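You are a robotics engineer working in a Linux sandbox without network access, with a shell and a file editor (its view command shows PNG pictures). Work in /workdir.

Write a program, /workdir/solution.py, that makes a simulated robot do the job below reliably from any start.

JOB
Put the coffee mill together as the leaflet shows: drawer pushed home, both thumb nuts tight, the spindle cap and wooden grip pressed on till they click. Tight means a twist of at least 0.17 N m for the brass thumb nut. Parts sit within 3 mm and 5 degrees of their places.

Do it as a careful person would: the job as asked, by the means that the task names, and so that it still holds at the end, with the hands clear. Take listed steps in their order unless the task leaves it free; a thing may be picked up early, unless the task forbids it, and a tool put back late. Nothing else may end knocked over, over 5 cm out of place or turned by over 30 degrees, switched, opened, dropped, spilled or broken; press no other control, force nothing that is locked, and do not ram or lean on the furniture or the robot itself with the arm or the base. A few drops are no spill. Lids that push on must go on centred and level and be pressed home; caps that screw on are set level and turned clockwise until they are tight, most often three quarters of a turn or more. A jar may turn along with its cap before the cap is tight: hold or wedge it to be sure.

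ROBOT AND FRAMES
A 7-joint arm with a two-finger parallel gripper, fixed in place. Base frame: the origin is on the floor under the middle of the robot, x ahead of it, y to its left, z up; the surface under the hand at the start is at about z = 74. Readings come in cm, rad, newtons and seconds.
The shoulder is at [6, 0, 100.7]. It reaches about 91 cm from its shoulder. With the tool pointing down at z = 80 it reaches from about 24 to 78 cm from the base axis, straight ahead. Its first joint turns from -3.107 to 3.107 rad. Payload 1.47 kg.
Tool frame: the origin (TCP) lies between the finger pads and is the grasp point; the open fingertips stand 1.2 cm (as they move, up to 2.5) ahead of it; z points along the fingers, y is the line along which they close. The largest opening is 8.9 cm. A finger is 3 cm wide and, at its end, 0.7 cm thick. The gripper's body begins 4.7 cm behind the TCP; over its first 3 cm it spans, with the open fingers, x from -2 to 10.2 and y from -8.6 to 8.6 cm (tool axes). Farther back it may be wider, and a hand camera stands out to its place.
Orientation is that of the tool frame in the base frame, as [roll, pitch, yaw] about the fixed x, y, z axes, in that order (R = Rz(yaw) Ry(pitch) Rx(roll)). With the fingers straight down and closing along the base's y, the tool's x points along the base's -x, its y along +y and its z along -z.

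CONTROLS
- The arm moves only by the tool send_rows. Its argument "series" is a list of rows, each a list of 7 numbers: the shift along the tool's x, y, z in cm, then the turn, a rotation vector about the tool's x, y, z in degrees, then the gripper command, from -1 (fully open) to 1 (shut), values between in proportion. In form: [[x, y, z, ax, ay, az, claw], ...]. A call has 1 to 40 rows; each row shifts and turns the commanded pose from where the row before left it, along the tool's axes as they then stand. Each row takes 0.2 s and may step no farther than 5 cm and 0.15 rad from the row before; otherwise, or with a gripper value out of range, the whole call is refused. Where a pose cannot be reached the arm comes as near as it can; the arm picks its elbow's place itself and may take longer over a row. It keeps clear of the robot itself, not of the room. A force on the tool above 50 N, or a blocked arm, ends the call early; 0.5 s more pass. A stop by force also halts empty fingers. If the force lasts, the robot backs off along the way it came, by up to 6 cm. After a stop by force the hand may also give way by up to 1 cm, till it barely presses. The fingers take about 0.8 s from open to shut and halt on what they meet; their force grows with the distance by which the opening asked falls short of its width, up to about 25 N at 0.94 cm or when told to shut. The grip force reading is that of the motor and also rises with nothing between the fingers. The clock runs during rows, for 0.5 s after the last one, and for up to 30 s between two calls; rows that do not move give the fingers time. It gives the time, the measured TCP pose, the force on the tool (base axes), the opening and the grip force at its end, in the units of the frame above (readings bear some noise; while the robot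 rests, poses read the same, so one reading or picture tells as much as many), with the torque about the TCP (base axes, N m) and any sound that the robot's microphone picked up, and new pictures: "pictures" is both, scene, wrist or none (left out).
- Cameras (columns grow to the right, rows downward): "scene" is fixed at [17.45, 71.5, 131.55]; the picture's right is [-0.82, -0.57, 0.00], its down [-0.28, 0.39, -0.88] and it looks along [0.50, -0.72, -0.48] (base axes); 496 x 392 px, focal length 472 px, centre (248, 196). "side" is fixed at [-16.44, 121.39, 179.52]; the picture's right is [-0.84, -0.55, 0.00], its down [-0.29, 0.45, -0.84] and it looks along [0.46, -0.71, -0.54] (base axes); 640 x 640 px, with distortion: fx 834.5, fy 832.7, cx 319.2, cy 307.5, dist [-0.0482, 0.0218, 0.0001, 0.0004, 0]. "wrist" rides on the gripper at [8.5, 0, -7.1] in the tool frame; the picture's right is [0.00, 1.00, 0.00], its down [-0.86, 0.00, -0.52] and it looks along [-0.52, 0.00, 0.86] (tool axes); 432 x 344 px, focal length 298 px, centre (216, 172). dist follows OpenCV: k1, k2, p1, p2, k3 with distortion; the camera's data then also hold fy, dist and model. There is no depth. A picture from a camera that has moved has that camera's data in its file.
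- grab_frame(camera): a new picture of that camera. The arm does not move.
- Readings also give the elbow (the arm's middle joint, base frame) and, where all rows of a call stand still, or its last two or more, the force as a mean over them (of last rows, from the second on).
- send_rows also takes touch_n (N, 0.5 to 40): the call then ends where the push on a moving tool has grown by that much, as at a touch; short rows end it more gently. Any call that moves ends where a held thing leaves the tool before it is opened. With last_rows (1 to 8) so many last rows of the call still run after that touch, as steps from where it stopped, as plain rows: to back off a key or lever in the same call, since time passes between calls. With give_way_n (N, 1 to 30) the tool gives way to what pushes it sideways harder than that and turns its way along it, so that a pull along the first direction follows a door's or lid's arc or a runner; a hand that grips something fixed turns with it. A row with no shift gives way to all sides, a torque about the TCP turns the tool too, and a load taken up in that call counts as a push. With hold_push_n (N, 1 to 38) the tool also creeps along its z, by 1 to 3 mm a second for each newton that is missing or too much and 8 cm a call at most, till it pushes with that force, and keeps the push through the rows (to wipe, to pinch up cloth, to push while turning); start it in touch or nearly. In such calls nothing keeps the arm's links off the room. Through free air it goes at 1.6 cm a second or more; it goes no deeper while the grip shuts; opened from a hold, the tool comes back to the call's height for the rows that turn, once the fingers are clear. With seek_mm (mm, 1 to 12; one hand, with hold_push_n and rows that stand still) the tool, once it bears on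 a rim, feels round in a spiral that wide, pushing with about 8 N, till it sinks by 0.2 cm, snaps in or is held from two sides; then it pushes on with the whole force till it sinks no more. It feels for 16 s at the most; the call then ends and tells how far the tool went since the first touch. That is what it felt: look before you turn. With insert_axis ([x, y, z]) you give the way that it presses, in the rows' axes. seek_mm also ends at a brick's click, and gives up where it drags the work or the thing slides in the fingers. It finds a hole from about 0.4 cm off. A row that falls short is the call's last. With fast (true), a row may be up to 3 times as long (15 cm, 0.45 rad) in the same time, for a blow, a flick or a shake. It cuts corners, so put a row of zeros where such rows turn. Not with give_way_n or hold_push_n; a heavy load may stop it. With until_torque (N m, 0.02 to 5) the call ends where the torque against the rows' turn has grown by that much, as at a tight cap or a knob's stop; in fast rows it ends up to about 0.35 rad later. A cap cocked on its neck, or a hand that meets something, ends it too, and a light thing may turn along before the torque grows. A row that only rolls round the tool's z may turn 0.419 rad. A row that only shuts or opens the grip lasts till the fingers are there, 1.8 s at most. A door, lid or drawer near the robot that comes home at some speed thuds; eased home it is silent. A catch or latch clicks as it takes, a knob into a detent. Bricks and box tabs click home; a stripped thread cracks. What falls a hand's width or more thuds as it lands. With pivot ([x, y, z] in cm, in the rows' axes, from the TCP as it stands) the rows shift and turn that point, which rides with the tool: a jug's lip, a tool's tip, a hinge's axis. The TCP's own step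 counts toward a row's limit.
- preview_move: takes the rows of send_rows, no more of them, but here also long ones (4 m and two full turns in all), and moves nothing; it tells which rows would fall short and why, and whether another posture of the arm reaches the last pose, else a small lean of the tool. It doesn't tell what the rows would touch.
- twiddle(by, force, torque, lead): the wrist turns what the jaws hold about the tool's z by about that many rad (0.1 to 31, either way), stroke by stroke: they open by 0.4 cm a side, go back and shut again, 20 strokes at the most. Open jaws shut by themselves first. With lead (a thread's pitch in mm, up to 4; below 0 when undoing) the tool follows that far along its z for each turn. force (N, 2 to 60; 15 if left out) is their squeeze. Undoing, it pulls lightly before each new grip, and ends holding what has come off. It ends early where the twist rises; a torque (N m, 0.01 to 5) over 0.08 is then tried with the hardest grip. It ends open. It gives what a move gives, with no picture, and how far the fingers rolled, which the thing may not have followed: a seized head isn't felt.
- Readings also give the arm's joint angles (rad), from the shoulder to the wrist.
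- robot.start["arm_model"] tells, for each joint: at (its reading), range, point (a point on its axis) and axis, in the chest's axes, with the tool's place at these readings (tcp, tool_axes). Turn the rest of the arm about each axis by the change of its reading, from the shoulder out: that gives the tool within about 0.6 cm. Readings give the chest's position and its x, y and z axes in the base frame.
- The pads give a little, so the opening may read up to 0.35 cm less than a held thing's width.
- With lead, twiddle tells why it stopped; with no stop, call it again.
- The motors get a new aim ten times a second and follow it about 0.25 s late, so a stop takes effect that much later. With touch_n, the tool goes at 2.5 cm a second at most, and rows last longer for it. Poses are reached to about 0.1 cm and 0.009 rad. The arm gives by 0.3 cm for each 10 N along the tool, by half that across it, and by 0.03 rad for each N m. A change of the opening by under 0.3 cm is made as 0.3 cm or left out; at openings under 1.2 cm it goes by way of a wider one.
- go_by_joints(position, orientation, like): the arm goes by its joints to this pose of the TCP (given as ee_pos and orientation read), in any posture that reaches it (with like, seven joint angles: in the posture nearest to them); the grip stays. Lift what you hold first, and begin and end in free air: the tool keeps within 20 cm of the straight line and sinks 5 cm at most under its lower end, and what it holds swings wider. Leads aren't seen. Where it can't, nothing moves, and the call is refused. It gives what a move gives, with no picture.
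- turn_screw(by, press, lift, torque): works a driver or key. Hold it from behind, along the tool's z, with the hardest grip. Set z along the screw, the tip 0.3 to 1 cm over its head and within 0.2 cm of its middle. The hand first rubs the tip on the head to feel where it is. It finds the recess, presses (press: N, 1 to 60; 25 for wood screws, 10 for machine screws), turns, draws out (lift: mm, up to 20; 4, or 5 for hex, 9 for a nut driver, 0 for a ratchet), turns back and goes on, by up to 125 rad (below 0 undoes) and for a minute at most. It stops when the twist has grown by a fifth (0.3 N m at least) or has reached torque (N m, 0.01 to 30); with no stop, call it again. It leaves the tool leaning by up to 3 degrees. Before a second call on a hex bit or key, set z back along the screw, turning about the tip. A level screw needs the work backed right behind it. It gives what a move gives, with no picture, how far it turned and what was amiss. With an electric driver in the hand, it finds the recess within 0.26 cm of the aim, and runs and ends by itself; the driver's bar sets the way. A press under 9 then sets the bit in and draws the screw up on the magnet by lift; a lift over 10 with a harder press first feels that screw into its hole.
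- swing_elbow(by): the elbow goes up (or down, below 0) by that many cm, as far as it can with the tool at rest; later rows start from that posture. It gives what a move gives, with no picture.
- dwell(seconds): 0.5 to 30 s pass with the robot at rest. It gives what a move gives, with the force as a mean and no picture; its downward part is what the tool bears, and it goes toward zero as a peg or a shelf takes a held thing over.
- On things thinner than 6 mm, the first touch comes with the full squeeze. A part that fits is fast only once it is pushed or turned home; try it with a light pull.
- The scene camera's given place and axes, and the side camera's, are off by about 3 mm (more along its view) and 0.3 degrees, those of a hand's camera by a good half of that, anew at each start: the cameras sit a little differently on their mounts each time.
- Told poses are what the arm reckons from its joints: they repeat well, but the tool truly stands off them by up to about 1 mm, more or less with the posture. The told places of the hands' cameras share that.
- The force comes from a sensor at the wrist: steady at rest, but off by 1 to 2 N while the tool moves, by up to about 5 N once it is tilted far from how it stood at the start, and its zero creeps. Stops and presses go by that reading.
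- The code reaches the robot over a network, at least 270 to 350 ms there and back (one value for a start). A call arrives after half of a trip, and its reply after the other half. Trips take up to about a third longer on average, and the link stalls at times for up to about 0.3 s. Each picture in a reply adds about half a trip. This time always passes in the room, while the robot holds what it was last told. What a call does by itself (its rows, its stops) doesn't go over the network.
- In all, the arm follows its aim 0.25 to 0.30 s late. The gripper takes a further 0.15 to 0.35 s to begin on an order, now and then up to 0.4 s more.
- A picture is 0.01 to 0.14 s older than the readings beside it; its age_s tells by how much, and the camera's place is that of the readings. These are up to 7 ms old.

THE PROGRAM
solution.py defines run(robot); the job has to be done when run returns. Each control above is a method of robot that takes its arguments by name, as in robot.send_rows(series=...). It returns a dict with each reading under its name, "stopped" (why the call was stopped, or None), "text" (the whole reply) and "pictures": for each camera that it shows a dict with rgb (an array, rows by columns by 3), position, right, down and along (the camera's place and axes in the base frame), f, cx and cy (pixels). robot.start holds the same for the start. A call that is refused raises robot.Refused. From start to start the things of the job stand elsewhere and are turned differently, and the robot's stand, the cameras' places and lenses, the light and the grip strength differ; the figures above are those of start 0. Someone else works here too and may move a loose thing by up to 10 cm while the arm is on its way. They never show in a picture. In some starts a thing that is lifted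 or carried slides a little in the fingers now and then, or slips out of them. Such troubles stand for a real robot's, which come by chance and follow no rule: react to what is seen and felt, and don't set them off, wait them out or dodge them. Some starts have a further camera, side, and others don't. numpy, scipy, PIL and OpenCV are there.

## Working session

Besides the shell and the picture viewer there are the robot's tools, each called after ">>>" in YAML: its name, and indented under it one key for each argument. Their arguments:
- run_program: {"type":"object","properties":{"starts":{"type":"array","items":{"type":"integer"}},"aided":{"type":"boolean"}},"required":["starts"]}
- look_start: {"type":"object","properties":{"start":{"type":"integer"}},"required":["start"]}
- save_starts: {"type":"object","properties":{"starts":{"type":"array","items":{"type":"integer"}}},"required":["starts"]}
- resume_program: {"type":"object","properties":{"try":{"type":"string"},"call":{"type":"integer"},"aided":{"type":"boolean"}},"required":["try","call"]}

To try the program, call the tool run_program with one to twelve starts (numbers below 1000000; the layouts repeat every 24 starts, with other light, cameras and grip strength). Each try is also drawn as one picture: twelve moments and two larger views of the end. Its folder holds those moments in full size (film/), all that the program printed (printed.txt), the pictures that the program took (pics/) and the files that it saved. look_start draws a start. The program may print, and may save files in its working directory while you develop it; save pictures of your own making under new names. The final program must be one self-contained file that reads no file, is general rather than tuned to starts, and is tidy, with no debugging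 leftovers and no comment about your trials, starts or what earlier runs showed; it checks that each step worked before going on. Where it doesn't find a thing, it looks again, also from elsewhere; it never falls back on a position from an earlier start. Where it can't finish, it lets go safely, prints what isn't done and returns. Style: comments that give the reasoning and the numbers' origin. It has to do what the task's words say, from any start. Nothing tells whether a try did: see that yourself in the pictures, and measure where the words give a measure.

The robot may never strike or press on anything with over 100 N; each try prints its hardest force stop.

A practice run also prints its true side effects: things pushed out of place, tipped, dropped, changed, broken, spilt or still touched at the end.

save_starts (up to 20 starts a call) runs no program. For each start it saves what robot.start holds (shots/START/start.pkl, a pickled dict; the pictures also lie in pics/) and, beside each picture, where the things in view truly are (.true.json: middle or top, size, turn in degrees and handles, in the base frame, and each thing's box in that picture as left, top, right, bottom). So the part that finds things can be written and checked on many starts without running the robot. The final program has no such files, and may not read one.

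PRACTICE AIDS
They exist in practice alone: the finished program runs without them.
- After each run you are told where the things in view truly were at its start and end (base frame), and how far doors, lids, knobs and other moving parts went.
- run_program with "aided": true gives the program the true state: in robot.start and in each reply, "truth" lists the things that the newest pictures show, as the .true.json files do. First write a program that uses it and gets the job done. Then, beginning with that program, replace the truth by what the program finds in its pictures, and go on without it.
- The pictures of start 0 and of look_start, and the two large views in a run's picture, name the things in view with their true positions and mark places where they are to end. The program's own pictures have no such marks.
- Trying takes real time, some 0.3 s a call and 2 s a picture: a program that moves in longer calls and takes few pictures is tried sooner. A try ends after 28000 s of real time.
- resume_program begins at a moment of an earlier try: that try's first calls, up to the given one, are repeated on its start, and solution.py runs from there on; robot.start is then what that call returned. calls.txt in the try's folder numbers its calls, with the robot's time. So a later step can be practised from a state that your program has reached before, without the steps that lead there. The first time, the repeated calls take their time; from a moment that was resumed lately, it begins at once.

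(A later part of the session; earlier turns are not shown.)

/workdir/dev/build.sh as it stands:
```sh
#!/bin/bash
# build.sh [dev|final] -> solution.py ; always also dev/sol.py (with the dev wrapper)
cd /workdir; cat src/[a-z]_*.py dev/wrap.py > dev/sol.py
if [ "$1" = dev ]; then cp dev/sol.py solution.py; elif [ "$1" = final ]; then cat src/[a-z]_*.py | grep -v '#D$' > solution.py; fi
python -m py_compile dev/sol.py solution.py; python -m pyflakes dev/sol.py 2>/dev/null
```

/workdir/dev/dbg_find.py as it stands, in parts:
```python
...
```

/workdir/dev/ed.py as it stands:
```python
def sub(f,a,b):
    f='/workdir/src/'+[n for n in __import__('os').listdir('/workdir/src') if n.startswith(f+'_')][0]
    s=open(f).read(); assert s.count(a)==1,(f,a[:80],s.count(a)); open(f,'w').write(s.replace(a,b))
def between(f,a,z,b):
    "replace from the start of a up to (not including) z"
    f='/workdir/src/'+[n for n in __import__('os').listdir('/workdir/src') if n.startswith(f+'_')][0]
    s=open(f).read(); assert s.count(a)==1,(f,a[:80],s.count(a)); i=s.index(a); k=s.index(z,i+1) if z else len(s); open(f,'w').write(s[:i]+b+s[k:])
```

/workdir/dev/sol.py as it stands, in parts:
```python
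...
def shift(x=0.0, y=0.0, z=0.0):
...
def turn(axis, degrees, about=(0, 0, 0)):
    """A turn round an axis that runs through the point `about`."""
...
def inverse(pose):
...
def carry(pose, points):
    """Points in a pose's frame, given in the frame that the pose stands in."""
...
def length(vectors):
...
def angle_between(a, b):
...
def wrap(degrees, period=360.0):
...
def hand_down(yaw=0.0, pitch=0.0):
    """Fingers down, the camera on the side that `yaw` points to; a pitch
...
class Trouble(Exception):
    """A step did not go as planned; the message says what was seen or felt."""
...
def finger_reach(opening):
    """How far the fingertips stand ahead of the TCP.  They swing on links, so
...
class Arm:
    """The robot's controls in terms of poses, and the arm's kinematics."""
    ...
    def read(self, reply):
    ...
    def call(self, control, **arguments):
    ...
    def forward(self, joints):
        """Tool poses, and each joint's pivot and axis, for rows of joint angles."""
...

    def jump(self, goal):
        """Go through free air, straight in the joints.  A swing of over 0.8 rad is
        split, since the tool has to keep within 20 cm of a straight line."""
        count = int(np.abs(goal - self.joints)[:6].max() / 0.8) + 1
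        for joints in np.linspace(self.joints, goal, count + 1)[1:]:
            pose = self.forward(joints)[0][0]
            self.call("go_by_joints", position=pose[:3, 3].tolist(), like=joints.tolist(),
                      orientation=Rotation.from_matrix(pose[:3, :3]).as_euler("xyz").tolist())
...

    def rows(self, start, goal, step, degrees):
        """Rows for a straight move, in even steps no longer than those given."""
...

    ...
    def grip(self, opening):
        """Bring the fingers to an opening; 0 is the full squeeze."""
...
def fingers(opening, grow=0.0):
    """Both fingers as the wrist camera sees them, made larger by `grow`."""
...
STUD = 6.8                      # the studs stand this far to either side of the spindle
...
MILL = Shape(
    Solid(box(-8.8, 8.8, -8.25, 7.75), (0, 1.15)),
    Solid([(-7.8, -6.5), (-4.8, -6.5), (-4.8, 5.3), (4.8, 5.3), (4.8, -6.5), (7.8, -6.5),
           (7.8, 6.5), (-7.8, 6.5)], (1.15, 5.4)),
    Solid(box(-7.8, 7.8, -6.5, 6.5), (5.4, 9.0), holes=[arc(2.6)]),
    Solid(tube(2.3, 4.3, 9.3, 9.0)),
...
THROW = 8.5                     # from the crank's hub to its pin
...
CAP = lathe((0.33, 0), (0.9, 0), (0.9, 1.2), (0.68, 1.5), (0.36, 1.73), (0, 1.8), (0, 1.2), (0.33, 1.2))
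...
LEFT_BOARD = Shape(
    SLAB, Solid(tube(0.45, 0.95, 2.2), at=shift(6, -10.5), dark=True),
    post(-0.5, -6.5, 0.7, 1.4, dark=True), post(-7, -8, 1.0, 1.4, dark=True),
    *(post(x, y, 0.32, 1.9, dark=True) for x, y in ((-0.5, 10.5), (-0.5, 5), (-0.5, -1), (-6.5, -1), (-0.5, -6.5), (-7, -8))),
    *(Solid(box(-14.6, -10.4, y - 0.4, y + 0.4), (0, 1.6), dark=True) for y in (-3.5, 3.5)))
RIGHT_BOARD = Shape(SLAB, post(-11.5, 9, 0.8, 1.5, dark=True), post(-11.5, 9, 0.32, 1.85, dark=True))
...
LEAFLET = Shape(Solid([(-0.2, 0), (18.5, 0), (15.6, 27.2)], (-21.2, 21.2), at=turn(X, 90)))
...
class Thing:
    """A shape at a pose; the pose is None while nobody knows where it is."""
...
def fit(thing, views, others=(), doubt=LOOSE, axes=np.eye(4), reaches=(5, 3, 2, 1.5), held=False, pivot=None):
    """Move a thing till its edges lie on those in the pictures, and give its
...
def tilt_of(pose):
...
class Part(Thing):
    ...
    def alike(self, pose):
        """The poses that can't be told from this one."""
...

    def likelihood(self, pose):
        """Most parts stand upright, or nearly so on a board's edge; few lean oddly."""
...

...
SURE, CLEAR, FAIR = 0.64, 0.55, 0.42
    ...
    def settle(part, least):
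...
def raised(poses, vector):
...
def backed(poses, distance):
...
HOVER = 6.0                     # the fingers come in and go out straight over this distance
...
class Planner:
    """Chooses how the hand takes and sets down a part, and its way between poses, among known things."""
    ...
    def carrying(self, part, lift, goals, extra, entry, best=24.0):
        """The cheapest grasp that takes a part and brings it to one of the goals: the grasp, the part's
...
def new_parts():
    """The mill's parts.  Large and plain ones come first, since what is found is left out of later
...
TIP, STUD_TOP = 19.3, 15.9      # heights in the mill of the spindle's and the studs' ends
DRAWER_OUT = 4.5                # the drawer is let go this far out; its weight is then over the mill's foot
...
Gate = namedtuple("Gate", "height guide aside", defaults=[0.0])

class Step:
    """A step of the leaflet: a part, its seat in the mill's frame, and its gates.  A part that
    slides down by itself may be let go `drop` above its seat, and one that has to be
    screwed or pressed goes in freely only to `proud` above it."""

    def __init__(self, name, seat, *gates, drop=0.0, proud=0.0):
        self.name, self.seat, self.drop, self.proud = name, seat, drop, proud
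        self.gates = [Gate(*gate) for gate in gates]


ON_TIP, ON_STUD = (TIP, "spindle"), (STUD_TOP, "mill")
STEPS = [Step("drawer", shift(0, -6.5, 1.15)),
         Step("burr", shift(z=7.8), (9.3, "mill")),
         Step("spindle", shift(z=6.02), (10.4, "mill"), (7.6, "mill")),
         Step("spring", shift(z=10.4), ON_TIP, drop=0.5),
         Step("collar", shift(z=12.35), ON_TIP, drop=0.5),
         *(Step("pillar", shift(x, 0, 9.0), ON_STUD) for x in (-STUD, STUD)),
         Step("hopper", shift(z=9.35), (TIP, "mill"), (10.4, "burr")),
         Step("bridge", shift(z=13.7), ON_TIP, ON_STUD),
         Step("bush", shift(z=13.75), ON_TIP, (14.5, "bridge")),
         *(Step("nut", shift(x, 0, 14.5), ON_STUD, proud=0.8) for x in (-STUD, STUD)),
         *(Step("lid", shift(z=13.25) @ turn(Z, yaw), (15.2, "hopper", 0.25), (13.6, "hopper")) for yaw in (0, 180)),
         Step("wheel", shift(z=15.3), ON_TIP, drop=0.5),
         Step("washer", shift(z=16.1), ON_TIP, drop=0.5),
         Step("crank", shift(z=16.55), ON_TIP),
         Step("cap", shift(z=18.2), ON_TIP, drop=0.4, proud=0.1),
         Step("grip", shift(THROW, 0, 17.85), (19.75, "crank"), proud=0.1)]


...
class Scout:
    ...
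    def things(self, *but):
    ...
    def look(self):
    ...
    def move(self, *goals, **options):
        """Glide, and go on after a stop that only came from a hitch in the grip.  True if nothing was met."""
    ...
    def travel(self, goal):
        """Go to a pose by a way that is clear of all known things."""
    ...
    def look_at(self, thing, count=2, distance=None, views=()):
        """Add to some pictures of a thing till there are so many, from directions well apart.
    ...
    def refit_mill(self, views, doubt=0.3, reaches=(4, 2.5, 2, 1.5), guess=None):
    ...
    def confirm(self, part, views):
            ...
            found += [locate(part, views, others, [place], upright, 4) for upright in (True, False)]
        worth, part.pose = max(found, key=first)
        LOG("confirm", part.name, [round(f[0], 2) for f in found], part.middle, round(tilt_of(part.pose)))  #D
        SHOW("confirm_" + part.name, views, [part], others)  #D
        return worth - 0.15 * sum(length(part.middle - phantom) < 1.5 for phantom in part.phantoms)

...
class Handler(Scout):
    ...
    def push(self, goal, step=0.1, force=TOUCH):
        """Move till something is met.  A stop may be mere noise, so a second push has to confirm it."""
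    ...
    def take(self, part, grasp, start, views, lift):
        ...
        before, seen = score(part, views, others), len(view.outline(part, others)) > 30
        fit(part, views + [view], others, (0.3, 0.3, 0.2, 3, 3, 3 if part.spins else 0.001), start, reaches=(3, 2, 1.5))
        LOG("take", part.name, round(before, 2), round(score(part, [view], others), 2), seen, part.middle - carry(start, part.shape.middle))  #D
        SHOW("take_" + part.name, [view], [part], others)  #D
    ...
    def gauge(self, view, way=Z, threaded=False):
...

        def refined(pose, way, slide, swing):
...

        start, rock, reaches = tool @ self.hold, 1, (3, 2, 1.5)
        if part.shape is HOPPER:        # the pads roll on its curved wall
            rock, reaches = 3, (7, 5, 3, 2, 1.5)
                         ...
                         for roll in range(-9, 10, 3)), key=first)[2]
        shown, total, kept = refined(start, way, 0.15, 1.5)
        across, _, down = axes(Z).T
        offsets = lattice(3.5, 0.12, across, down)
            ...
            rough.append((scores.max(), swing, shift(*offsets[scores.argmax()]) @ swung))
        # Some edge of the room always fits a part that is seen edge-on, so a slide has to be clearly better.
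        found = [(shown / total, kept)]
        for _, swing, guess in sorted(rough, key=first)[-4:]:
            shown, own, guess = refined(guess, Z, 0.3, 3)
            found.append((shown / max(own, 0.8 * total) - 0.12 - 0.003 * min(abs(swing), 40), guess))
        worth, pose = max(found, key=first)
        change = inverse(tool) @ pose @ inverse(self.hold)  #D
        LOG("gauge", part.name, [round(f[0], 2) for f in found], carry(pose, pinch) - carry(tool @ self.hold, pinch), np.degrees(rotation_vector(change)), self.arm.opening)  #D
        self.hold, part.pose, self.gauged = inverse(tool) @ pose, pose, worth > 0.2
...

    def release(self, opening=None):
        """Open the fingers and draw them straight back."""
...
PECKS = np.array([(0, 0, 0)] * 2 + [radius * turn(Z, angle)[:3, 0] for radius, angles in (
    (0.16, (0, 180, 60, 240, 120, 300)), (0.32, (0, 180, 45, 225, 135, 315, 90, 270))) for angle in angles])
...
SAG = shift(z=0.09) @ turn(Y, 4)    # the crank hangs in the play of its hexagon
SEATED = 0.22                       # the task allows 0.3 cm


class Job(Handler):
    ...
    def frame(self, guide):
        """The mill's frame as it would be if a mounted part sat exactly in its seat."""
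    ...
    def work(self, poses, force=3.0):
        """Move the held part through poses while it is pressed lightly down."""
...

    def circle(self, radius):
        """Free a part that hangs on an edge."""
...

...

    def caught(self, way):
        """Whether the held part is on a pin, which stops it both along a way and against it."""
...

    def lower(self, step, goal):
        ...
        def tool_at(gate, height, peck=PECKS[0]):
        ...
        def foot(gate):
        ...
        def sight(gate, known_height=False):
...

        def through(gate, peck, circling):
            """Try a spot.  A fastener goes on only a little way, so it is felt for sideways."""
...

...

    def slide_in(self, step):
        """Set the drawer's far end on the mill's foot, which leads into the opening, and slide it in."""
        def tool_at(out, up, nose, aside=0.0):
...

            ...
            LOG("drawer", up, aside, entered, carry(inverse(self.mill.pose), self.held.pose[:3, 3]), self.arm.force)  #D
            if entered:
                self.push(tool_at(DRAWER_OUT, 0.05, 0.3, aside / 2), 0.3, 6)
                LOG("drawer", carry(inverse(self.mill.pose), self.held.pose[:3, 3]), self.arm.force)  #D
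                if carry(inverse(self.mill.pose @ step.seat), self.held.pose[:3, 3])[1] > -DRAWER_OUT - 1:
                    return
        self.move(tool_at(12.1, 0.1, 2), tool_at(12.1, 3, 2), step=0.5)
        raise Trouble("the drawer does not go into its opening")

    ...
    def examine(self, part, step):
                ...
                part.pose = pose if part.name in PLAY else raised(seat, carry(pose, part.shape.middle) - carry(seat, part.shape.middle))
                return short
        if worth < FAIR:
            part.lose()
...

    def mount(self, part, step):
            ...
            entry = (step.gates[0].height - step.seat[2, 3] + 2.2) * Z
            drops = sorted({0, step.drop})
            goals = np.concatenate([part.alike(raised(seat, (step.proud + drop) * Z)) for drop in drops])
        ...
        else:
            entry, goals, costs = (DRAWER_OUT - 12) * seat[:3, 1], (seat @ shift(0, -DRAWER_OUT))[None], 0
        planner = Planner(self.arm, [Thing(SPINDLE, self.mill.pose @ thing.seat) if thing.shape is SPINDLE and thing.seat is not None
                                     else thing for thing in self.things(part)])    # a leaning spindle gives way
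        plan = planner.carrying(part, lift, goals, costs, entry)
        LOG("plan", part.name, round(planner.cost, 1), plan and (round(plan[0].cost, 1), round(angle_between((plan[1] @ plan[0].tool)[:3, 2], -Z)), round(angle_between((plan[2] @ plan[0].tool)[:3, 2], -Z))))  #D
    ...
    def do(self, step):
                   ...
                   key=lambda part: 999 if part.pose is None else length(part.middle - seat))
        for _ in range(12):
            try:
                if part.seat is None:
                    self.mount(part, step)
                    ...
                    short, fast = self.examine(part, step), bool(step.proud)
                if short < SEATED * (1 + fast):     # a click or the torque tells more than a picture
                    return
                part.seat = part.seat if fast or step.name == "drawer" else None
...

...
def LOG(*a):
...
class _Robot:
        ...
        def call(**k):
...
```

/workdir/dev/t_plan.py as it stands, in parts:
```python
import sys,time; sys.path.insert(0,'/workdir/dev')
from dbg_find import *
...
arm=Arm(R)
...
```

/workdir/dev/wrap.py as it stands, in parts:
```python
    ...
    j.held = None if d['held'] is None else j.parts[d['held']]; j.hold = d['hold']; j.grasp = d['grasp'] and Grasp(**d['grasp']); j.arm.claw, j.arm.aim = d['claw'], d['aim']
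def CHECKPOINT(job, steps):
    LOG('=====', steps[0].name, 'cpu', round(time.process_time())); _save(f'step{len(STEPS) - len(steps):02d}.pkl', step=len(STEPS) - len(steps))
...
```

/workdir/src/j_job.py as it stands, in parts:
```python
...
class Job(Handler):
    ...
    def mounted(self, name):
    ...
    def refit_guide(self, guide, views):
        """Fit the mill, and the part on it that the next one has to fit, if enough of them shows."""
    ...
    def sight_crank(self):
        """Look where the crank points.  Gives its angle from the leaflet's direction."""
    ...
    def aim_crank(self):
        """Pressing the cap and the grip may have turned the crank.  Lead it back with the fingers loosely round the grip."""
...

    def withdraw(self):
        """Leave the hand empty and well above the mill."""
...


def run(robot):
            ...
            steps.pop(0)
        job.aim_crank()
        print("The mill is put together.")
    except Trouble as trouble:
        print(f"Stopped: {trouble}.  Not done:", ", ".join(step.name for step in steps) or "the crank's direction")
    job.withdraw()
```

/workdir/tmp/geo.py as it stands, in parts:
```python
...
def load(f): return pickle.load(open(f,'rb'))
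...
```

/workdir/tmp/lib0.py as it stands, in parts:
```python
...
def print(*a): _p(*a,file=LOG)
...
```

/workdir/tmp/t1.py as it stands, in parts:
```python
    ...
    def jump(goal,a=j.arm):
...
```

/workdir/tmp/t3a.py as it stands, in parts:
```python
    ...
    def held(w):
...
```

```bash
cd /workdir; cp -r src tmp/src_034
cat > tmp/e1.py <<'EOF'
import sys; sys.path.insert(0,'/workdir/dev')
from ed import *
between('b','    def jump(self, goal):','    def rows(self','''    def jump(self, goal, halvings=3):
        """Go through free air, straight in the joints.  Tool and load have to keep near a
        straight line, so a swing of over 0.8 rad is split, and so is one that is refused."""
        count = int(np.abs(goal - self.joints)[:6].max() / 0.8) + 1
        for joints in np.linspace(self.joints, goal, count + 1)[1:]:
            pose = self.forward(joints)[0][0]
            try:
                self.call("go_by_joints", position=pose[:3, 3].tolist(), like=joints.tolist(),
                          orientation=Rotation.from_matrix(pose[:3, :3]).as_euler("xyz").tolist())
            except Trouble:
                if not halvings:
                    raise
                if self.jump((self.joints + joints) / 2, halvings - 1):
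                    self.jump(joints, halvings - 1)
            self.aim = self.pose
            self.asked = pose  #D
            if self.stopped:
                return False
        return True

''')
sub('e','''    def likelihood(self, pose):''','''    def settle(self):
        """A fit tells a small part's lean only to a few degrees, so one that nearly stands or lies flat is taken to do so."""
        tilt = tilt_of(self.pose)
        for flat in (0, 180) + (90,) * (self.lies == 90):
            if self.shape.size < 2.5 and abs(flat - tilt) < 6.5:
                self.pose = turn(np.cross(Z, self.pose[:3, 2]), flat - tilt, self.middle) @ self.pose

    def likelihood(self, pose):''')
sub('h','''        worth, part.pose = max(found, key=first)
''','''        worth, part.pose = max(found, key=first)
        part.settle()
''')
sub('i','''        fit(part, views + [view], others, (0.3, 0.3, 0.2, 3, 3, 3 if part.spins else 0.001), start, reaches=(3, 2, 1.5))
''','''        lean = 3 if part.shape.size > 2.5 else 0.3
        fit(part, views + [view], others, (0.3, 0.3, 0.2, lean, lean, 3 if part.spins else 0.001), start, reaches=(3, 2, 1.5))
''')
sub('i','''        start, rock, reaches = tool @ self.hold, 1, (3, 2, 1.5)
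''','''        # The pads hold a small part truer than a picture can tell.
        start, rock, reaches = tool @ self.hold, 1 if part.shape.size > 2.5 else 0.001, (3, 2, 1.5)
''')
sub('i','''        shown, total, kept = refined(start, way, 0.15, 1.5)
''','''        shown, total, kept = refined(start, way, 0.15, 1.5 if part.shape.size > 2.5 else 0.4)
''')
sub('i','''        # Some edge of the room always fits a part that is seen edge-on, so a slide has to be clearly better.
        found = [(shown / total, kept)]
''','''        # Some edge of the room always fits a part of which little shows, so then a slide has to be clearly better.
        found, margin = [(shown / total, kept)], np.interp(total, (500, 1000), (0.12, 0.06))
''')
sub('i','''0.8 * total) - 0.12 - 0.003''','''0.8 * total) - margin - 0.003''')
sub('i','''LOG("gauge", part.name, [round''','''LOG("gauge", part.name, round(total), [round''')

between('g','class Step:',None,'''class Step:
    """A step of the leaflet: a part, its seat in the mill's frame, and its gates.  A part that slides down by
    itself is let go `drop` above its seat, which keeps the fingertips off the mill.  One that has
    to be screwed or pressed goes in freely only to `proud` above it.  Twisting helps a tight one in."""

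    def __init__(self, name, seat, *gates, drop=0.0, proud=0.0, twist=0):
        self.name, self.seat, self.drop, self.proud, self.twist = name, seat, drop, proud, twist
        self.gates = [Gate(*gate) for gate in gates]


ON_TIP, ON_STUD = (TIP, "spindle"), (STUD_TOP, "mill")
STEPS = [Step("drawer", shift(0, -6.5, 1.15)),
         Step("burr", shift(z=7.8), (9.3, "mill"), drop=0.45),
         Step("spindle", shift(z=6.02), (10.4, "mill"), (7.6, "mill")),
         Step("spring", shift(z=10.4), ON_TIP, drop=0.45),
         Step("collar", shift(z=12.35), ON_TIP, drop=0.3),
         *(Step("pillar", shift(x, 0, 9.0), ON_STUD) for x in (-STUD, STUD)),
         Step("hopper", shift(z=9.35), (TIP, "mill"), (10.4, "burr")),
         Step("bridge", shift(z=13.7), ON_TIP, ON_STUD),
         Step("bush", shift(z=13.75), ON_TIP, (14.5, "bridge"), twist=16),
         *(Step("nut", shift(x, 0, 14.5), ON_STUD, proud=0.8) for x in (-STUD, STUD)),
         *(Step("lid", shift(z=13.25) @ turn(Z, yaw), (15.2, "hopper", 0.3)) for yaw in (0, 180)),
         Step("wheel", shift(z=15.3), ON_TIP, drop=0.3),
         Step("washer", shift(z=16.1), ON_TIP, drop=0.3),
         Step("crank", shift(z=16.55), ON_TIP, twist=24),    # the hexagons have 9 degrees of play to either side
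         Step("cap", shift(z=18.2), ON_TIP, proud=0.1),
         Step("grip", shift(THROW, 0, 17.85), (19.75, "crank"), proud=0.1)]
''')

between('j','    def circle(self, radius):','    def caught(self','''    def circle(self, radius, twist):
        """Free a part that hangs on an edge: twice round a small circle, with one twist to and fro."""
        start, axis = self.arm.aim, self.held.pose[:3, 3]
        self.work([raised(turn(Z, twist * np.sin(np.radians(angle / 2)), axis) @ start, radius * turn(Z, angle)[:3, 0])
                   for angle in range(0, 720, 45)] + [start], 4 if twist else 3)

    def snug(self, seat):
        """A lid has only 0.2 cm of play between the bridge and the hopper's rim.  So it is
        laid on the rim, slid up to the bridge, and worked along that till it drops in."""
        self.push(raised(self.arm.aim, -0.55 * seat[:3, 1]))
        start = self.arm.aim
        self.work([raised(start, side * seat[:3, 0]) for side in (0.2, -0.2, 0.1, -0.1, 0)])

''')
between('j','        def through(gate, peck, circling):','    def slide_in(self','''        def depth(gate):
            """How far the part is through a gate.  The crank's end gives by 0.4 cm under a push."""
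            return gate.height - 0.4 * (gate.guide == "crank") - foot(gate)

        def through(gate, peck, circling):
            """Try a spot.  A nut's thread may catch at once, so the stud is also felt for sideways."""
            deep = max(foot(gate) + depth(gate) - 0.75, floor - 0.3)
            if self.push(tool_at(gate, gate.height + 0.4, peck), 0.4):
                self.push(tool_at(gate, deep, peck))
            if circling and depth(gate) < 0.42:
                self.circle(0.11, step.twist * (gate.guide == "bridge"))
                self.push(tool_at(gate, deep, peck))
            LOG("gate", gate.height, int(circling), round(foot(gate), 2), arm.force, (inverse(self.frame(gate.guide) @ step.seat) @ part.pose)[:2, 3])  #D
            return depth(gate) > 0.42 or part.name == "nut" and depth(gate) > -0.1 and self.caught(self.mill.pose[:3, 0])

        def sink(gate, below, peck):
            """Go on down to a height.  One that seemed through but soon sticks may only have slid in the fingers."""
            end = below - 0.35 * (below == floor and not step.drop)     # to be sure of touching the seat
            if below < foot(gate) - 0.6:
                self.push(tool_at(gate, below + 0.4, peck), 0.3)
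            if foot(gate) > end + 0.15:
                self.push(tool_at(gate, end, peck))
            if part.name == "lid":
                self.snug(self.mill.pose @ step.seat)
                self.push(raised(arm.aim, -0.6 * Z))
                return True
            for radius in (0.12, 0.22):
                LOG("stall?", round(foot(gate), 2), round(below, 2), arm.force)  #D
                if foot(gate) > below + 0.17:
                    self.circle(radius, step.twist * (below == floor))
                    self.push(tool_at(gate, end))
            return foot(gate) < below + 0.3 or depth(gate) > 0.6 or part.name == "nut"

        self.travel(tool_at(step.gates[0], step.gates[0].height + 2.2))
        for gate, below in zip(step.gates, [gate.height + 0.6 for gate in step.gates[1:]] + [floor]):
            for number, peck in enumerate(PECKS):
                error = foot(gate) - gate.height
                rested = number % 7 == 1 and abs(error) < 0.35 and gate.guide != "crank"
                if rested:          # resting on the gate tells how deep the part sits in the fingers
                    self.hold = inverse(arm.pose) @ raised(part.pose, -error * Z)
                if number:
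                    back = 2.2 if number % 7 == 1 and gate == step.gates[0] else 0.6
                    self.move(raised(arm.aim, (back + max(0, -error)) * Z), step=0.4)
                if not number or number % 7 == 1:
                    sight(gate, rested)
                if through(gate, peck, number > 0) and sink(gate, below, peck):
                    break
            else:
                raise Trouble(f"the {part.name} does not go into its place")
        LOG("lowered", round(foot(gate), 2), round(floor, 2), arm.force)  #D

''')
sub('j','''            if entered:
                self.push(tool_at(DRAWER_OUT, 0.05, 0.3, aside / 2), 0.3, 6)
                LOG("drawer", carry(inverse(self.mill.pose), self.held.pose[:3, 3]), self.arm.force)  #D
                if carry(inverse(self.mill.pose @ step.seat), self.held.pose[:3, 3])[1] > -DRAWER_OUT - 1:
                    return
''','''            if not entered:
                continue
            for lift in (0, 0.25, -0.2):        # it may rub on the floor or the roof
                self.move(raised(self.arm.aim, lift * Z), step=0.2)
                if self.push(tool_at(DRAWER_OUT, 0.05 + lift, 0.3, aside / 2), 0.3, 6):
                    return
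                LOG("drawer", carry(inverse(self.mill.pose), self.held.pose[:3, 3]), self.arm.force)  #D
            if length(self.held.pose[:3, 3] - carry(self.mill.pose, step.seat[:3, 3])) < 6.5:   # the roof keeps it from tipping
                return
''')
between('j','''            drops = sorted({0, step.drop})''','''        else:
            entry, goals''','''            goals = part.alike(raised(seat, (step.proud + step.drop) * Z))
''')
sub('j','''entry, goals, costs = (DRAWER_OUT - 12) * seat[:3, 1], (seat @ shift(0, -DRAWER_OUT))[None], 0''','''entry, goals = (DRAWER_OUT - 12) * seat[:3, 1], (seat @ shift(0, -DRAWER_OUT))[None]''')
sub('j','''planner.carrying(part, lift, goals, costs, entry)''','''planner.carrying(part, lift, goals, 0, entry)''')
EOF
python tmp/e1.py && bash dev/build.sh; cat dev/t_plan.py | head -40
```

```text
import sys,time; sys.path.insert(0,'/workdir/dev')
from dbg_find import *
import geo
class R: start=geo.start(0)
arm=Arm(R)
def describe(tool):
    return f"lean{angle_between(tool[:3,2],-Z):.0f} j7={np.degrees(arm.solve(tool)[0][0,6]):.0f}"
for l in map(int,sys.argv[1:]):
    d=pickle.load(open(f'/workdir/tmp/world{l}.pkl','rb')); fixed=[Thing(s,p) for s,p in zip((LEFT_BOARD,RIGHT_BOARD,MILL,LEAFLET),d[2])]
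    if 'parts' not in globals():
        parts=new_parts(); t=time.time(); print([len(grasps_on(p.shape,p.pinches)) for p in parts],time.time()-t)
    for p,q in zip(parts,d[3]): p.pose=q; p.mounted=False
    mill=fixed[2]; mill.pose=shift(56,(fixed[0].pose[1,3]+fixed[1].pose[1,3])/2,74)@turn(Z,-90); out=[]; T0=time.time()
    for st in STEPS:
        p=[p for p in parts if p.name==st.name and not p.mounted][0]; t=time.time()
        P=Planner(arm,fixed+[x for x in parts if x is not p])
        goal=mill.pose@st.seat; entry=(st.gates[0]-st.seat[2,3]+1.2)*Z if st.gates else mill.pose[:3,1]*-8.5
        if st.name=='drawer': goal=goal@shift(0,-4.5,0)
        if st.name=='nut': goal=goal@shift(z=.8)
        G=p.alike(goal); ex=0
        if st.name in('washer','wheel','collar','spring'): ex=np.repeat([0,1.],len(G)); G=np.concatenate([G,raised(G,.5*Z)])
        c=P.carrying(p,3*Z,G,entry,ex)
        if c is None:
            spot=shift(46,np.sign(p.middle[1]-mill.pose[1,3])*25,74); c=P.carrying(p,3*Z,np.array([spot@turn(Z,y) for y in range(0,360,15)]),3*Z,best=40)
            out.append(f'{"!!" if c is None else "aside "}{st.name} {p.middle} t{tilt_of(p.pose):.0f} c{P.cost:.1f} {time.time()-t:.1f}s')
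            if c:
                out[-1]+=f' g{c[0].cost:.1f} {describe(c[1]@c[0].tool)} > {describe(c[2]@c[0].tool)}'
                p.pose=c[2]; c=P.carrying(p,3*Z,G,entry,ex); out[-1]+=f' then {P.cost:.1f}'
        elif len(sys.argv)<4 or (P.cost>10 and p.name!='grip') or time.time()-t>3:
            g,a,b=c; out.append(f'{st.name} c{P.cost:.1f} g{g.cost:.1f} o{g.opening-g.width:.1f} '+(f'tipz{carry(g.tool,[0,0,finger_reach(g.width)])} up{carry(b,p.shape.middle)[2]-carry(goal,p.shape.middle)[2]:.1f}' if len(sys.argv)<4 else '')+f' {describe(a@g.tool)} > {describe(b@g.tool)} {time.time()-t:.1f}s')
        p.pose=mill.pose@st.seat; p.mounted=True
    print(l,f'{time.time()-T0:.0f}s',('\n   ' if len(sys.argv)<4 else ' | ').join(out),flush=True)
```

```bash
cd /workdir; cat > tmp/e2.py <<'EOF'
import sys; sys.path.insert(0,'/workdir/dev')
from ed import *
sub('j','''            return depth(gate) > 0.42 or part.name == "nut" and depth(gate) > -0.1 and self.caught(self.mill.pose[:3, 0])
''','''            if part.name == "nut":
                return depth(gate) > -0.1 and self.caught(self.mill.pose[:3, 0])
            return depth(gate) > 0.42
''')
sub('j','''so the stud is also felt for sideways''','''so there the stud is felt for sideways''')
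sub('j','''            if part.name == "lid":
                self.snug(self.mill.pose @ step.seat)
                self.push(raised(arm.aim, -0.6 * Z))
                return True
''','''            if part.name == "lid":          # on the rim it is 0.3 cm short, on the bridge 0.9
                LOG("lid", round(foot(gate), 2), arm.force)  #D
                if on_rim := foot(gate) < floor + 0.62:
                    self.snug(self.mill.pose @ step.seat)
                return on_rim
''')
sub('j','''(0.2, -0.2, 0.1, -0.1, 0)])
''','''(0.2, -0.2, 0.1, -0.1, 0)])
        LOG("snug", (inverse(seat) @ self.held.pose)[:3, 3], self.arm.force)  #D
        self.push(raised(self.arm.aim, -0.6 * Z))
''')
sub('j','''        self.push(raised(self.arm.aim, -0.55 * seat[:3, 1]))
''','''        self.push(raised(self.arm.aim, -0.55 * seat[:3, 1]))
        LOG("snug", (inverse(seat) @ self.held.pose)[:3, 3], self.arm.force)  #D
''')
sub('j','''SEATED = 0.22                       # the task allows 0.3 cm
''','')
sub('j','''                return short
        if worth < FAIR:''','''                if count > 2 or not step.slack < short < 0.45:
                    return short
        if worth < FAIR:''')
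sub('j','''        for _ in range(12):
            try:
                if part.seat is None:''','''        for attempt in range(12):
            try:
                if part.seat is None:''')
sub('j','''                if short < SEATED * (1 + fast):     # a click or the torque tells more than a picture
''','''                if short < max(step.slack, 0.27 * (attempt > 2)):   # the task allows 0.3 cm
''')
sub('g','''    def __init__(self, name, seat, *gates, drop=0.0, proud=0.0, twist=0):
        self.name, self.seat, self.drop, self.proud, self.twist = name, seat, drop, proud, twist
''','''    def __init__(self, name, seat, *gates, drop=0.0, proud=0.0, twist=0, slack=0.22):
        self.name, self.seat, self.drop, self.proud, self.twist = name, seat, drop, proud, twist
        self.slack = 0.44 if proud else slack   # a click or the torque tells more than a picture
''')
sub('g','''Twisting helps a tight one in."""''','''Twisting helps a tight one in.
    It counts as seated if pictures show it less than `slack` short."""''')
sub('g','''(10.4, "mill"), (7.6, "mill")),''','''(10.4, "mill"), (7.6, "mill"), slack=0.5),      # beside its bearing it is 1.4 short''')
sub('g','''(15.2, "hopper", 0.3)) for''','''(15.2, "hopper", 0.3), slack=0.13) for''')
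EOF
python tmp/e2.py && bash dev/build.sh; cat > dev/t_plan.py <<'EOF'
import sys,time; sys.path.insert(0,'/workdir/dev')
from dbg_find import *
import geo
class R: start=geo.start(0)
arm=Arm(R)
def describe(tool):
    return f"{angle_between(tool[:3,2],-Z):.0f}"
only=sys.argv[1].split(',')
for l in map(int,sys.argv[2:]):
    d=pickle.load(open(f'/workdir/tmp/world{l}.pkl','rb')); fixed=[Thing(s,p) for s,p in zip((LEFT_BOARD,RIGHT_BOARD,MILL,LEAFLET),d[2])]
    if 'parts' not in globals(): parts=new_parts()
    for p,q in zip(parts,d[3]): p.pose=q; p.mounted=False
    mill=fixed[2]; mill.pose=shift(56,(fixed[0].pose[1,3]+fixed[1].pose[1,3])/2,74)@turn(Z,-90); out=[]; T0=time.time()
    for st in STEPS:
        p=[p for p in parts if p.name==st.name and not p.mounted][0]
        seat=mill.pose@st.seat
        if st.name in only or only==['all']:
            P=Planner(arm,fixed+[x for x in parts if x is not p])
            if st.gates: entry=(st.gates[0].height-st.seat[2,3]+2.2)*Z; G=p.alike(raised(seat,(st.proud+st.drop)*Z))
            else: entry,G=(DRAWER_OUT - 12) * seat[:3, 1], (seat @ shift(0, -DRAWER_OUT))[None]
            c=P.carrying(p,3*Z,G,0,entry)
            out.append(f'{st.name} NONE' if c is None else f'{st.name} c{P.cost:.1f} g{c[0].cost:.1f} {describe(c[1]@c[0].tool)}>{describe(c[2]@c[0].tool)}')
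        p.pose=seat; p.mounted=True
    print(l,' | '.join(out),flush=True)
EOF
export OMP_NUM_THREADS=1 OPENBLAS_NUM_THREADS=1; python dev/t_plan.py burr,spring,collar,wheel,washer,cap,lid $(seq 0 23)
```

```text
0 burr c3.3 g2.4 0>0 | spring c5.4 g3.4 14>15 | collar c1.6 g0.2 4>0 | lid c10.1 g5.2 30>30 | lid c0.9 g0.4 1>0 | wheel c1.0 g0.2 2>0 | washer c2.8 g1.1 4>0 | cap c5.9 g2.5 15>15
1 burr c2.8 g1.6 0>0 | spring c6.1 g2.7 15>15 | collar c1.7 g0.2 3>0 | lid c0.8 g0.4 2>0 | lid c4.7 g1.5 14>15 | wheel c1.4 g0.2 4>0 | washer c2.7 g1.1 2>0 | cap c4.6 g2.4 6>15
2 burr c5.4 g2.5 15>15 | spring c5.8 g3.4 15>15 | collar c1.6 g0.2 2>0 | lid c1.7 g0.4 1>0 | lid c8.9 g2.5 30>30 | wheel c0.9 g0.2 1>0 | washer c2.7 g1.1 3>0 | cap c3.5 g0.6 4>0
3 burr c2.8 g1.6 0>0 | spring c5.8 g2.7 14>15 | collar c1.6 g0.2 1>0 | lid c0.8 g0.4 3>0 | lid c4.4 g1.5 17>15 | wheel c1.4 g0.2 4>0 | washer c2.7 g1.1 3>0 | cap c3.5 g2.6 2>0
4 burr c6.6 g2.5 16>15 | spring c6.0 g3.4 15>15 | collar c1.7 g0.2 2>0 | lid c6.2 g3.0 15>15 | lid c2.1 g0.4 3>0 | wheel c1.0 g0.2 1>0 | washer c2.7 g1.1 1>0 | cap c3.5 g0.6 2>0
5 burr c2.9 g1.6 0>0 | spring c5.8 g2.8 14>15 | collar c1.6 g0.2 3>0 | lid c0.8 g0.4 2>0 | lid c4.6 g1.5 15>15 | wheel c0.9 g0.2 1>0 | washer c2.7 g1.1 4>0 | cap c15.5 g3.0 41>45
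6 burr c2.8 g1.6 1>0 | spring c5.6 g2.7 14>15 | collar c1.6 g0.2 0>0 | lid c0.9 g0.4 6>0 | lid c6.2 g2.0 16>15 | wheel c1.4 g0.2 5>0 | washer c3.0 g1.1 5>0 | cap c6.3 g2.5 14>15
7 burr c2.8 g2.4 0>0 | spring c5.5 g2.7 13>15 | collar c1.7 g0.2 2>0 | lid c0.8 g0.4 0>0 | lid c4.3 g1.5 15>15 | wheel c1.1 g0.2 3>0 | washer c2.9 g1.1 5>0 | cap c7.9 g2.1 15>15
8 burr c2.8 g1.6 1>0 | spring c5.1 g2.7 16>15 | collar c1.9 g0.2 3>0 | lid c1.3 g0.4 1>0 | lid c6.5 g2.0 15>15 | wheel c1.2 g0.2 2>0 | washer c2.7 g1.1 2>0 | cap c3.4 g2.6 0>0
9 burr c2.8 g1.6 1>0 | spring c6.0 g2.8 13>15 | collar c1.5 g0.2 1>0 | lid c0.8 g0.4 1>0 | lid c4.4 g1.5 16>15 | wheel c1.2 g0.2 3>0 | washer c2.7 g1.1 1>0 | cap c2.3 g0.6 1>0
10 burr c3.2 g2.4 1>0 | spring c5.3 g2.7 13>15 | collar c1.5 g0.2 0>0 | lid c0.8 g0.4 2>0 | lid c4.3 g1.5 16>15 | wheel c1.2 g0.2 5>0 | washer c2.6 g1.1 3>0 | cap c2.1 g0.6 1>0Traceback (most recent call last):
  File "/workdir/dev/t_plan.py", line 21, in <module>
    c=P.carrying(p,3*Z,G,0,entry)
  File "/workdir/dev/sol.py", line 1273, in carrying
    put, goal = self.cheapest(grasp, goals @ grasp.tool, puts[number], entry, most - grasp.cost - takes[number].min())
                ~~~~~~~~~~~~~^^^^^^^^^^^^^^^^^^^^^^^^^^^^^^^^^^^^^^^^^^^^^^^^^^^^^^^^^^^^^^^^^^^^^^^^^^^^^^^^^^^^^^^^^
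  File "/workdir/dev/sol.py", line 1242, in cheapest
    numbers = numbers[np.argsort(rough := costs[numbers] + self.crowding(tools[numbers, None], grasp.opening))]
                                                           ~~~~~~~~~~~~~^^^^^^^^^^^^^^^^^^^^^^^^^^^^^^^^^^^^^
  File "/workdir/dev/sol.py", line 1224, in crowding
    gaps = clearance(posed(poses, hand_balls(opening)), self.things, limit=1.5).min(1)
           ~~~~~~~~~^^^^^^^^^^^^^^^^^^^^^^^^^^^^^^^^^^^^^^^^^^^^^^^^^^^^^^^^^^^
  File "/workdir/dev/sol.py", line 1131, in clearance
    middle, half = thing.middle, np.abs(thing.pose[:3, :3]) @ (thing.shape.bounds[1] - thing.shape.middle)
                   ^^^^^^^^^^^^
  File "/workdir/dev/sol.py", line 492, in middle
    return carry(self.pose, self.shape.middle)
  File "/workdir/dev/sol.py", line 55, in carry
    return np.asarray(points, float) @ pose[:3, :3].T + pose[:3, 3]
                                       ~~~~^^^^^^^^
TypeError: 'NoneType' object is not subscriptable
```

```bash
cd /workdir; cat dev/t_end.py; for s in 144 146 150 156 158 161 162 163; do echo == $s; tail -4 runs/034_start$s/log.txt | cut -c1-150; ls runs/034_start$s/show | tail -1; done; grep -n "examine grip" runs/034_start162/log.txt | tail -2;  grep -n "examine grip" runs/034_start1*/log.txt | tail -12
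```

```text
import sys,glob,pickle
for d in sorted(glob.glob(f'/workdir/runs/{sys.argv[1]}*')):
    try: n0=pickle.load(open(d+'/step17.pkl','rb'))['n']
    except Exception: continue
    last=None; sp=None; out=[]
    for f in sorted(glob.glob(d+'/views/*.pkl')):
        n=int(f[-8:-4])
        if n<n0-12: continue
        T={t['name']:t for t in pickle.load(open(f,'rb'))['truth']}
        s=tuple((k[-6:],T[k]['tilt'],T[k]['yaw']) for k in ('crank handle','mill spindle','coffee mill') if k in T)
        if s!=last and len(s)>=2: out.append(f'{n}:'+' '.join(f'{a} {b}/{c:.0f}' for a,b,c in s)); last=s
    print(d[-12:],*out[:1],*out[-4:],sep=' | ')
== 144
4789.9 #2423 mill 0.63 moved [ 0.02 -0.  ] -0.0
4789.9 #2423 guide crank [0.16 0.51] [ 0.26  0.06 19.17] [ 2.96  4.77 -1.78]
4789.9 #2423 route [ 41.99   0.   110.  ] 1
4795.7 #2425 END cpu 225
2402_examine_grip.pkl
== 146
6646.7 #3463 route [ 54.18 -14.08  95.83] 2
6650.8 #3466 mill 0.6 moved [-0.01  0.  ] -0.1
6650.8 #3466 route [ 41.99   0.   110.  ] 1
6655.0 #3468 END cpu 139
3451_gauge_cap.pkl
== 150
3252.1 #1641 mill 0.62 moved [ 0.01 -0.03] 0.1
3252.1 #1641 guide crank [0.24 0.38] [ 0.03 -0.16 19.17] [ 3.76  4.5  -0.11]
3252.1 #1641 route [ 42.01   0.   110.  ] 1
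3257.6 #1643 END cpu 140
1617_examine_grip.pkl
== 156
5955.9 #3045 route [ 56.91 -23.97  95.87] 2
5960.3 #3048 mill 0.49 moved [-0.02 -0.02] 0.1
5960.3 #3048 route [ 41.99   0.   110.  ] 1
5965.5 #3051 END cpu 189
3034_gauge_cap.pkl
== 158
5778.9 #3012 route [ 61.79 -11.    95.85] 1
5781.7 #3014 mill 0.7 moved [0.01 0.01] 0.1
5781.7 #3014 route [ 42.01   0.   110.  ] 1
5786.9 #3017 END cpu 163
3001_gauge_cap.pkl
== 161
4901.4 #2566 mill 0.63 moved [0.03 0.09] -0.0
4901.4 #2566 guide crank [0.19 0.52] [ 0.3  -0.09 19.17] [ 3.73  4.93 -1.27]
4901.4 #2566 route [ 41.99   0.   110.  ] 1
4906.6 #2568 END cpu 232
2542_examine_grip.pkl
== 162
4908.4 #2522 mill 0.65 moved [0.01 0.01] -0.3
4908.4 #2522 guide crank [0.24 0.46] [ 0.19 -0.37 18.96] [5.62 3.5  1.61]
4908.4 #2522 route [ 41.99   0.   110.  ] 1
4913.6 #2524 END cpu 205
2498_examine_grip.pkl
== 163
5580.9 #2928 route [61.66  9.15 95.87] 1
5583.9 #2930 mill 0.66 moved [ 0.02 -0.01] -0.0
5583.9 #2930 route [ 42.   0. 110.] 1
5589.6 #2933 END cpu 127
2916_gauge_cap.pkl
2363:4831.4 #2482 examine grip [0.53, 0.53] short -0.01 aside 0.07 askew 4.9
2375:4866.1 #2498 examine grip [0.57, 0.55] short -0.01 aside 0.28 askew 6.8
runs/034_start154/log.txt:3193:6572.2 #3394 examine grip [0.15, 0.15] short -0.49 aside 0.16 askew 3.4
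runs/034_start154/log.txt:3198:6582.6 #3398 examine grip [0.13, 0.16] short 7.42 aside 0.06 askew 1.8
runs/034_start161/log.txt:1808:3465.3 #1836 examine grip [0.16, 0.21] short 2.43 aside 0.05 askew 3.1
runs/034_start161/log.txt:1813:3475.4 #1840 examine grip [0.14, 0.19] short 6.06 aside 0.06 askew 3.2
runs/034_start161/log.txt:1969:3867.1 #2023 examine grip [0.16, 0.25] short 2.87 aside 0.07 askew 1.8
runs/034_start161/log.txt:1974:3877.5 #2027 examine grip [0.14, 0.18] short 8.73 aside 0.10 askew 2.2
runs/034_start161/log.txt:2142:4301.7 #2237 examine grip [0.15, 0.2] short 7.37 aside 0.11 askew 1.8
runs/034_start161/log.txt:2147:4312.2 #2241 examine grip [0.14, 0.19] short 7.64 aside 0.16 askew 3.1
runs/034_start161/log.txt:2418:4827.0 #2528 examine grip [0.61, 0.61] short 0.11 aside 0.12 askew 1.4
runs/034_start161/log.txt:2429:4855.8 #2542 examine grip [0.6, 0.61] short 0.07 aside 0.15 askew 1.5
runs/034_start162/log.txt:2363:4831.4 #2482 examine grip [0.53, 0.53] short -0.01 aside 0.07 askew 4.9
runs/034_start162/log.txt:2375:4866.1 #2498 examine grip [0.57, 0.55] short -0.01 aside 0.28 askew 6.8
```

```bash
cd /workdir; cat > tmp/e3.py <<'EOF'
import sys; sys.path.insert(0,'/workdir/dev')
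from ed import *
sub('j','''    def withdraw(self):''','''    def right_spindle(self):
        """The presses leave the spindle leaning toward the crank in the play of its bearings.  Take it by the
        cap, first across the crank and then along it, rock it over, and leave it on the mill's axis."""
        for yaw in (0, 90):
            self.arm.grip(3.6)
            self.travel(backed(self.mill.pose @ shift(z=18.5 + finger_reach(1.8)) @ hand_down(yaw), HOVER))
            self.refit_guide("mill", [self.look()])
            tool = self.mill.pose @ shift(z=18.5 + finger_reach(1.8)) @ hand_down(yaw)
            if self.push(tool, 0.3):
                self.arm.grip(0)
                LOG("right", yaw, self.arm.opening, self.arm.force)  #D
                if yaw:
                    self.move(raised(tool, -0.55 * self.mill.pose[:3, 0]), step=0.05, touch_n=5)
                    LOG("rocked", (inverse(self.mill.pose) @ self.arm.pose)[:3, 3], self.arm.force)  #D
                    self.move(tool, step=0.1)
            self.release(3.6)
        LOG("END angle", self.sight_crank(), self.arm.clicked); END(self)  #D

    def withdraw(self):''')
sub('j','''        job.aim_crank()
''','''        job.aim_crank()
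        LOG("BEFORE"); END(job)  #D
        job.right_spindle()
''')
s=open('/workdir/dev/wrap.py').read()
s=s.replace('''def CHECKPOINT(''','''def END(job):
    cap = job.mounted("cap"); g = Thing(CAP, job.mill.pose @ cap.seat); views = job.look_at(g, 4)
    job.refit_mill(views); w = fit(g, views, job.things(cap), (0.4, 0.4, 0.3, 2, 2, 0.001))
    LOG('END cap off', round(w, 2), carry(inverse(job.mill.pose @ cap.seat), g.middle) - CAP.middle)
    LOG('END truth', *[(x['name'][-6:], x['centre'], x['tilt'], x['yaw']) for x in _state['truth'] if x['name'] in ('crank handle', 'mill spindle', 'coffee mill', 'setting wheel', 'fibre washer', 'spindle cap')])
def CHECKPOINT(''').replace("job.aim_crank()\n","job.aim_crank(); job.right_spindle()\n")
open('/workdir/dev/wrap.py','w').write(s)
EOF
python tmp/e3.py && bash dev/build.sh dev; grep -n "costs\|SEATED\|wriggle" src/j_job.py; export OMP_NUM_THREADS=1 OPENBLAS_NUM_THREADS=1; cat dev/t_gauge2.py | head -30
```

```text
import sys; sys.path.insert(0,'/workdir/dev')
from replay import *
sol._log=None
o=pickle.load(open(f'/workdir/tmp/gauge{sys.argv[1]}.pkl','rb')); bad=0
for x in o:
    odd=x['s']>x['w']+0.05 and (x['dm']>.2 or x['da']>5)
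    if not (odd or x['name']=='hopper' or x['ea'][0]>.3): continue
    d=rundir(x['r']); s=pickle.load(open(glob.glob(f"{d}/show/{x['n']:04d}_gauge_*.pkl")[0],'rb'))
    R=FakeRobot(); R.start=dict(geo.start(0)); R.start.update(s['model']); j=Job(R); sol._load(j,s); v=view(d,x['vn'],j.lens); part=j.held; j.hold=x['hold']
    way=Z if not x['first'] else np.cross(carry(v.tool@j.hold,part.shape.middle)-v.camera[:3,3],v.tool[:3,1])
    j.gauge(v,way); true=[t for t in v.truth if t['name']==sol._NAMES[part.name]]
    if not true: continue
    t=min(true,key=lambda t:length(t['centre']-part.middle)); tl=tilt_of(part.pose)
    e=length(part.middle-t['centre']),abs(min(tl,180-tl)-min(t['tilt'],180-t['tilt']))
    if e[0]>.2 or e[1]>5 or x['ea'][0]>.3: print(x['r'][-3:],x['n'],x['name'],'F' if x['first'] else ' ','base',[float(k) for k in x['ea']],'new %.2f %.0f'%e,'score %.2f'%score(part,[v],j.things(),True))
```

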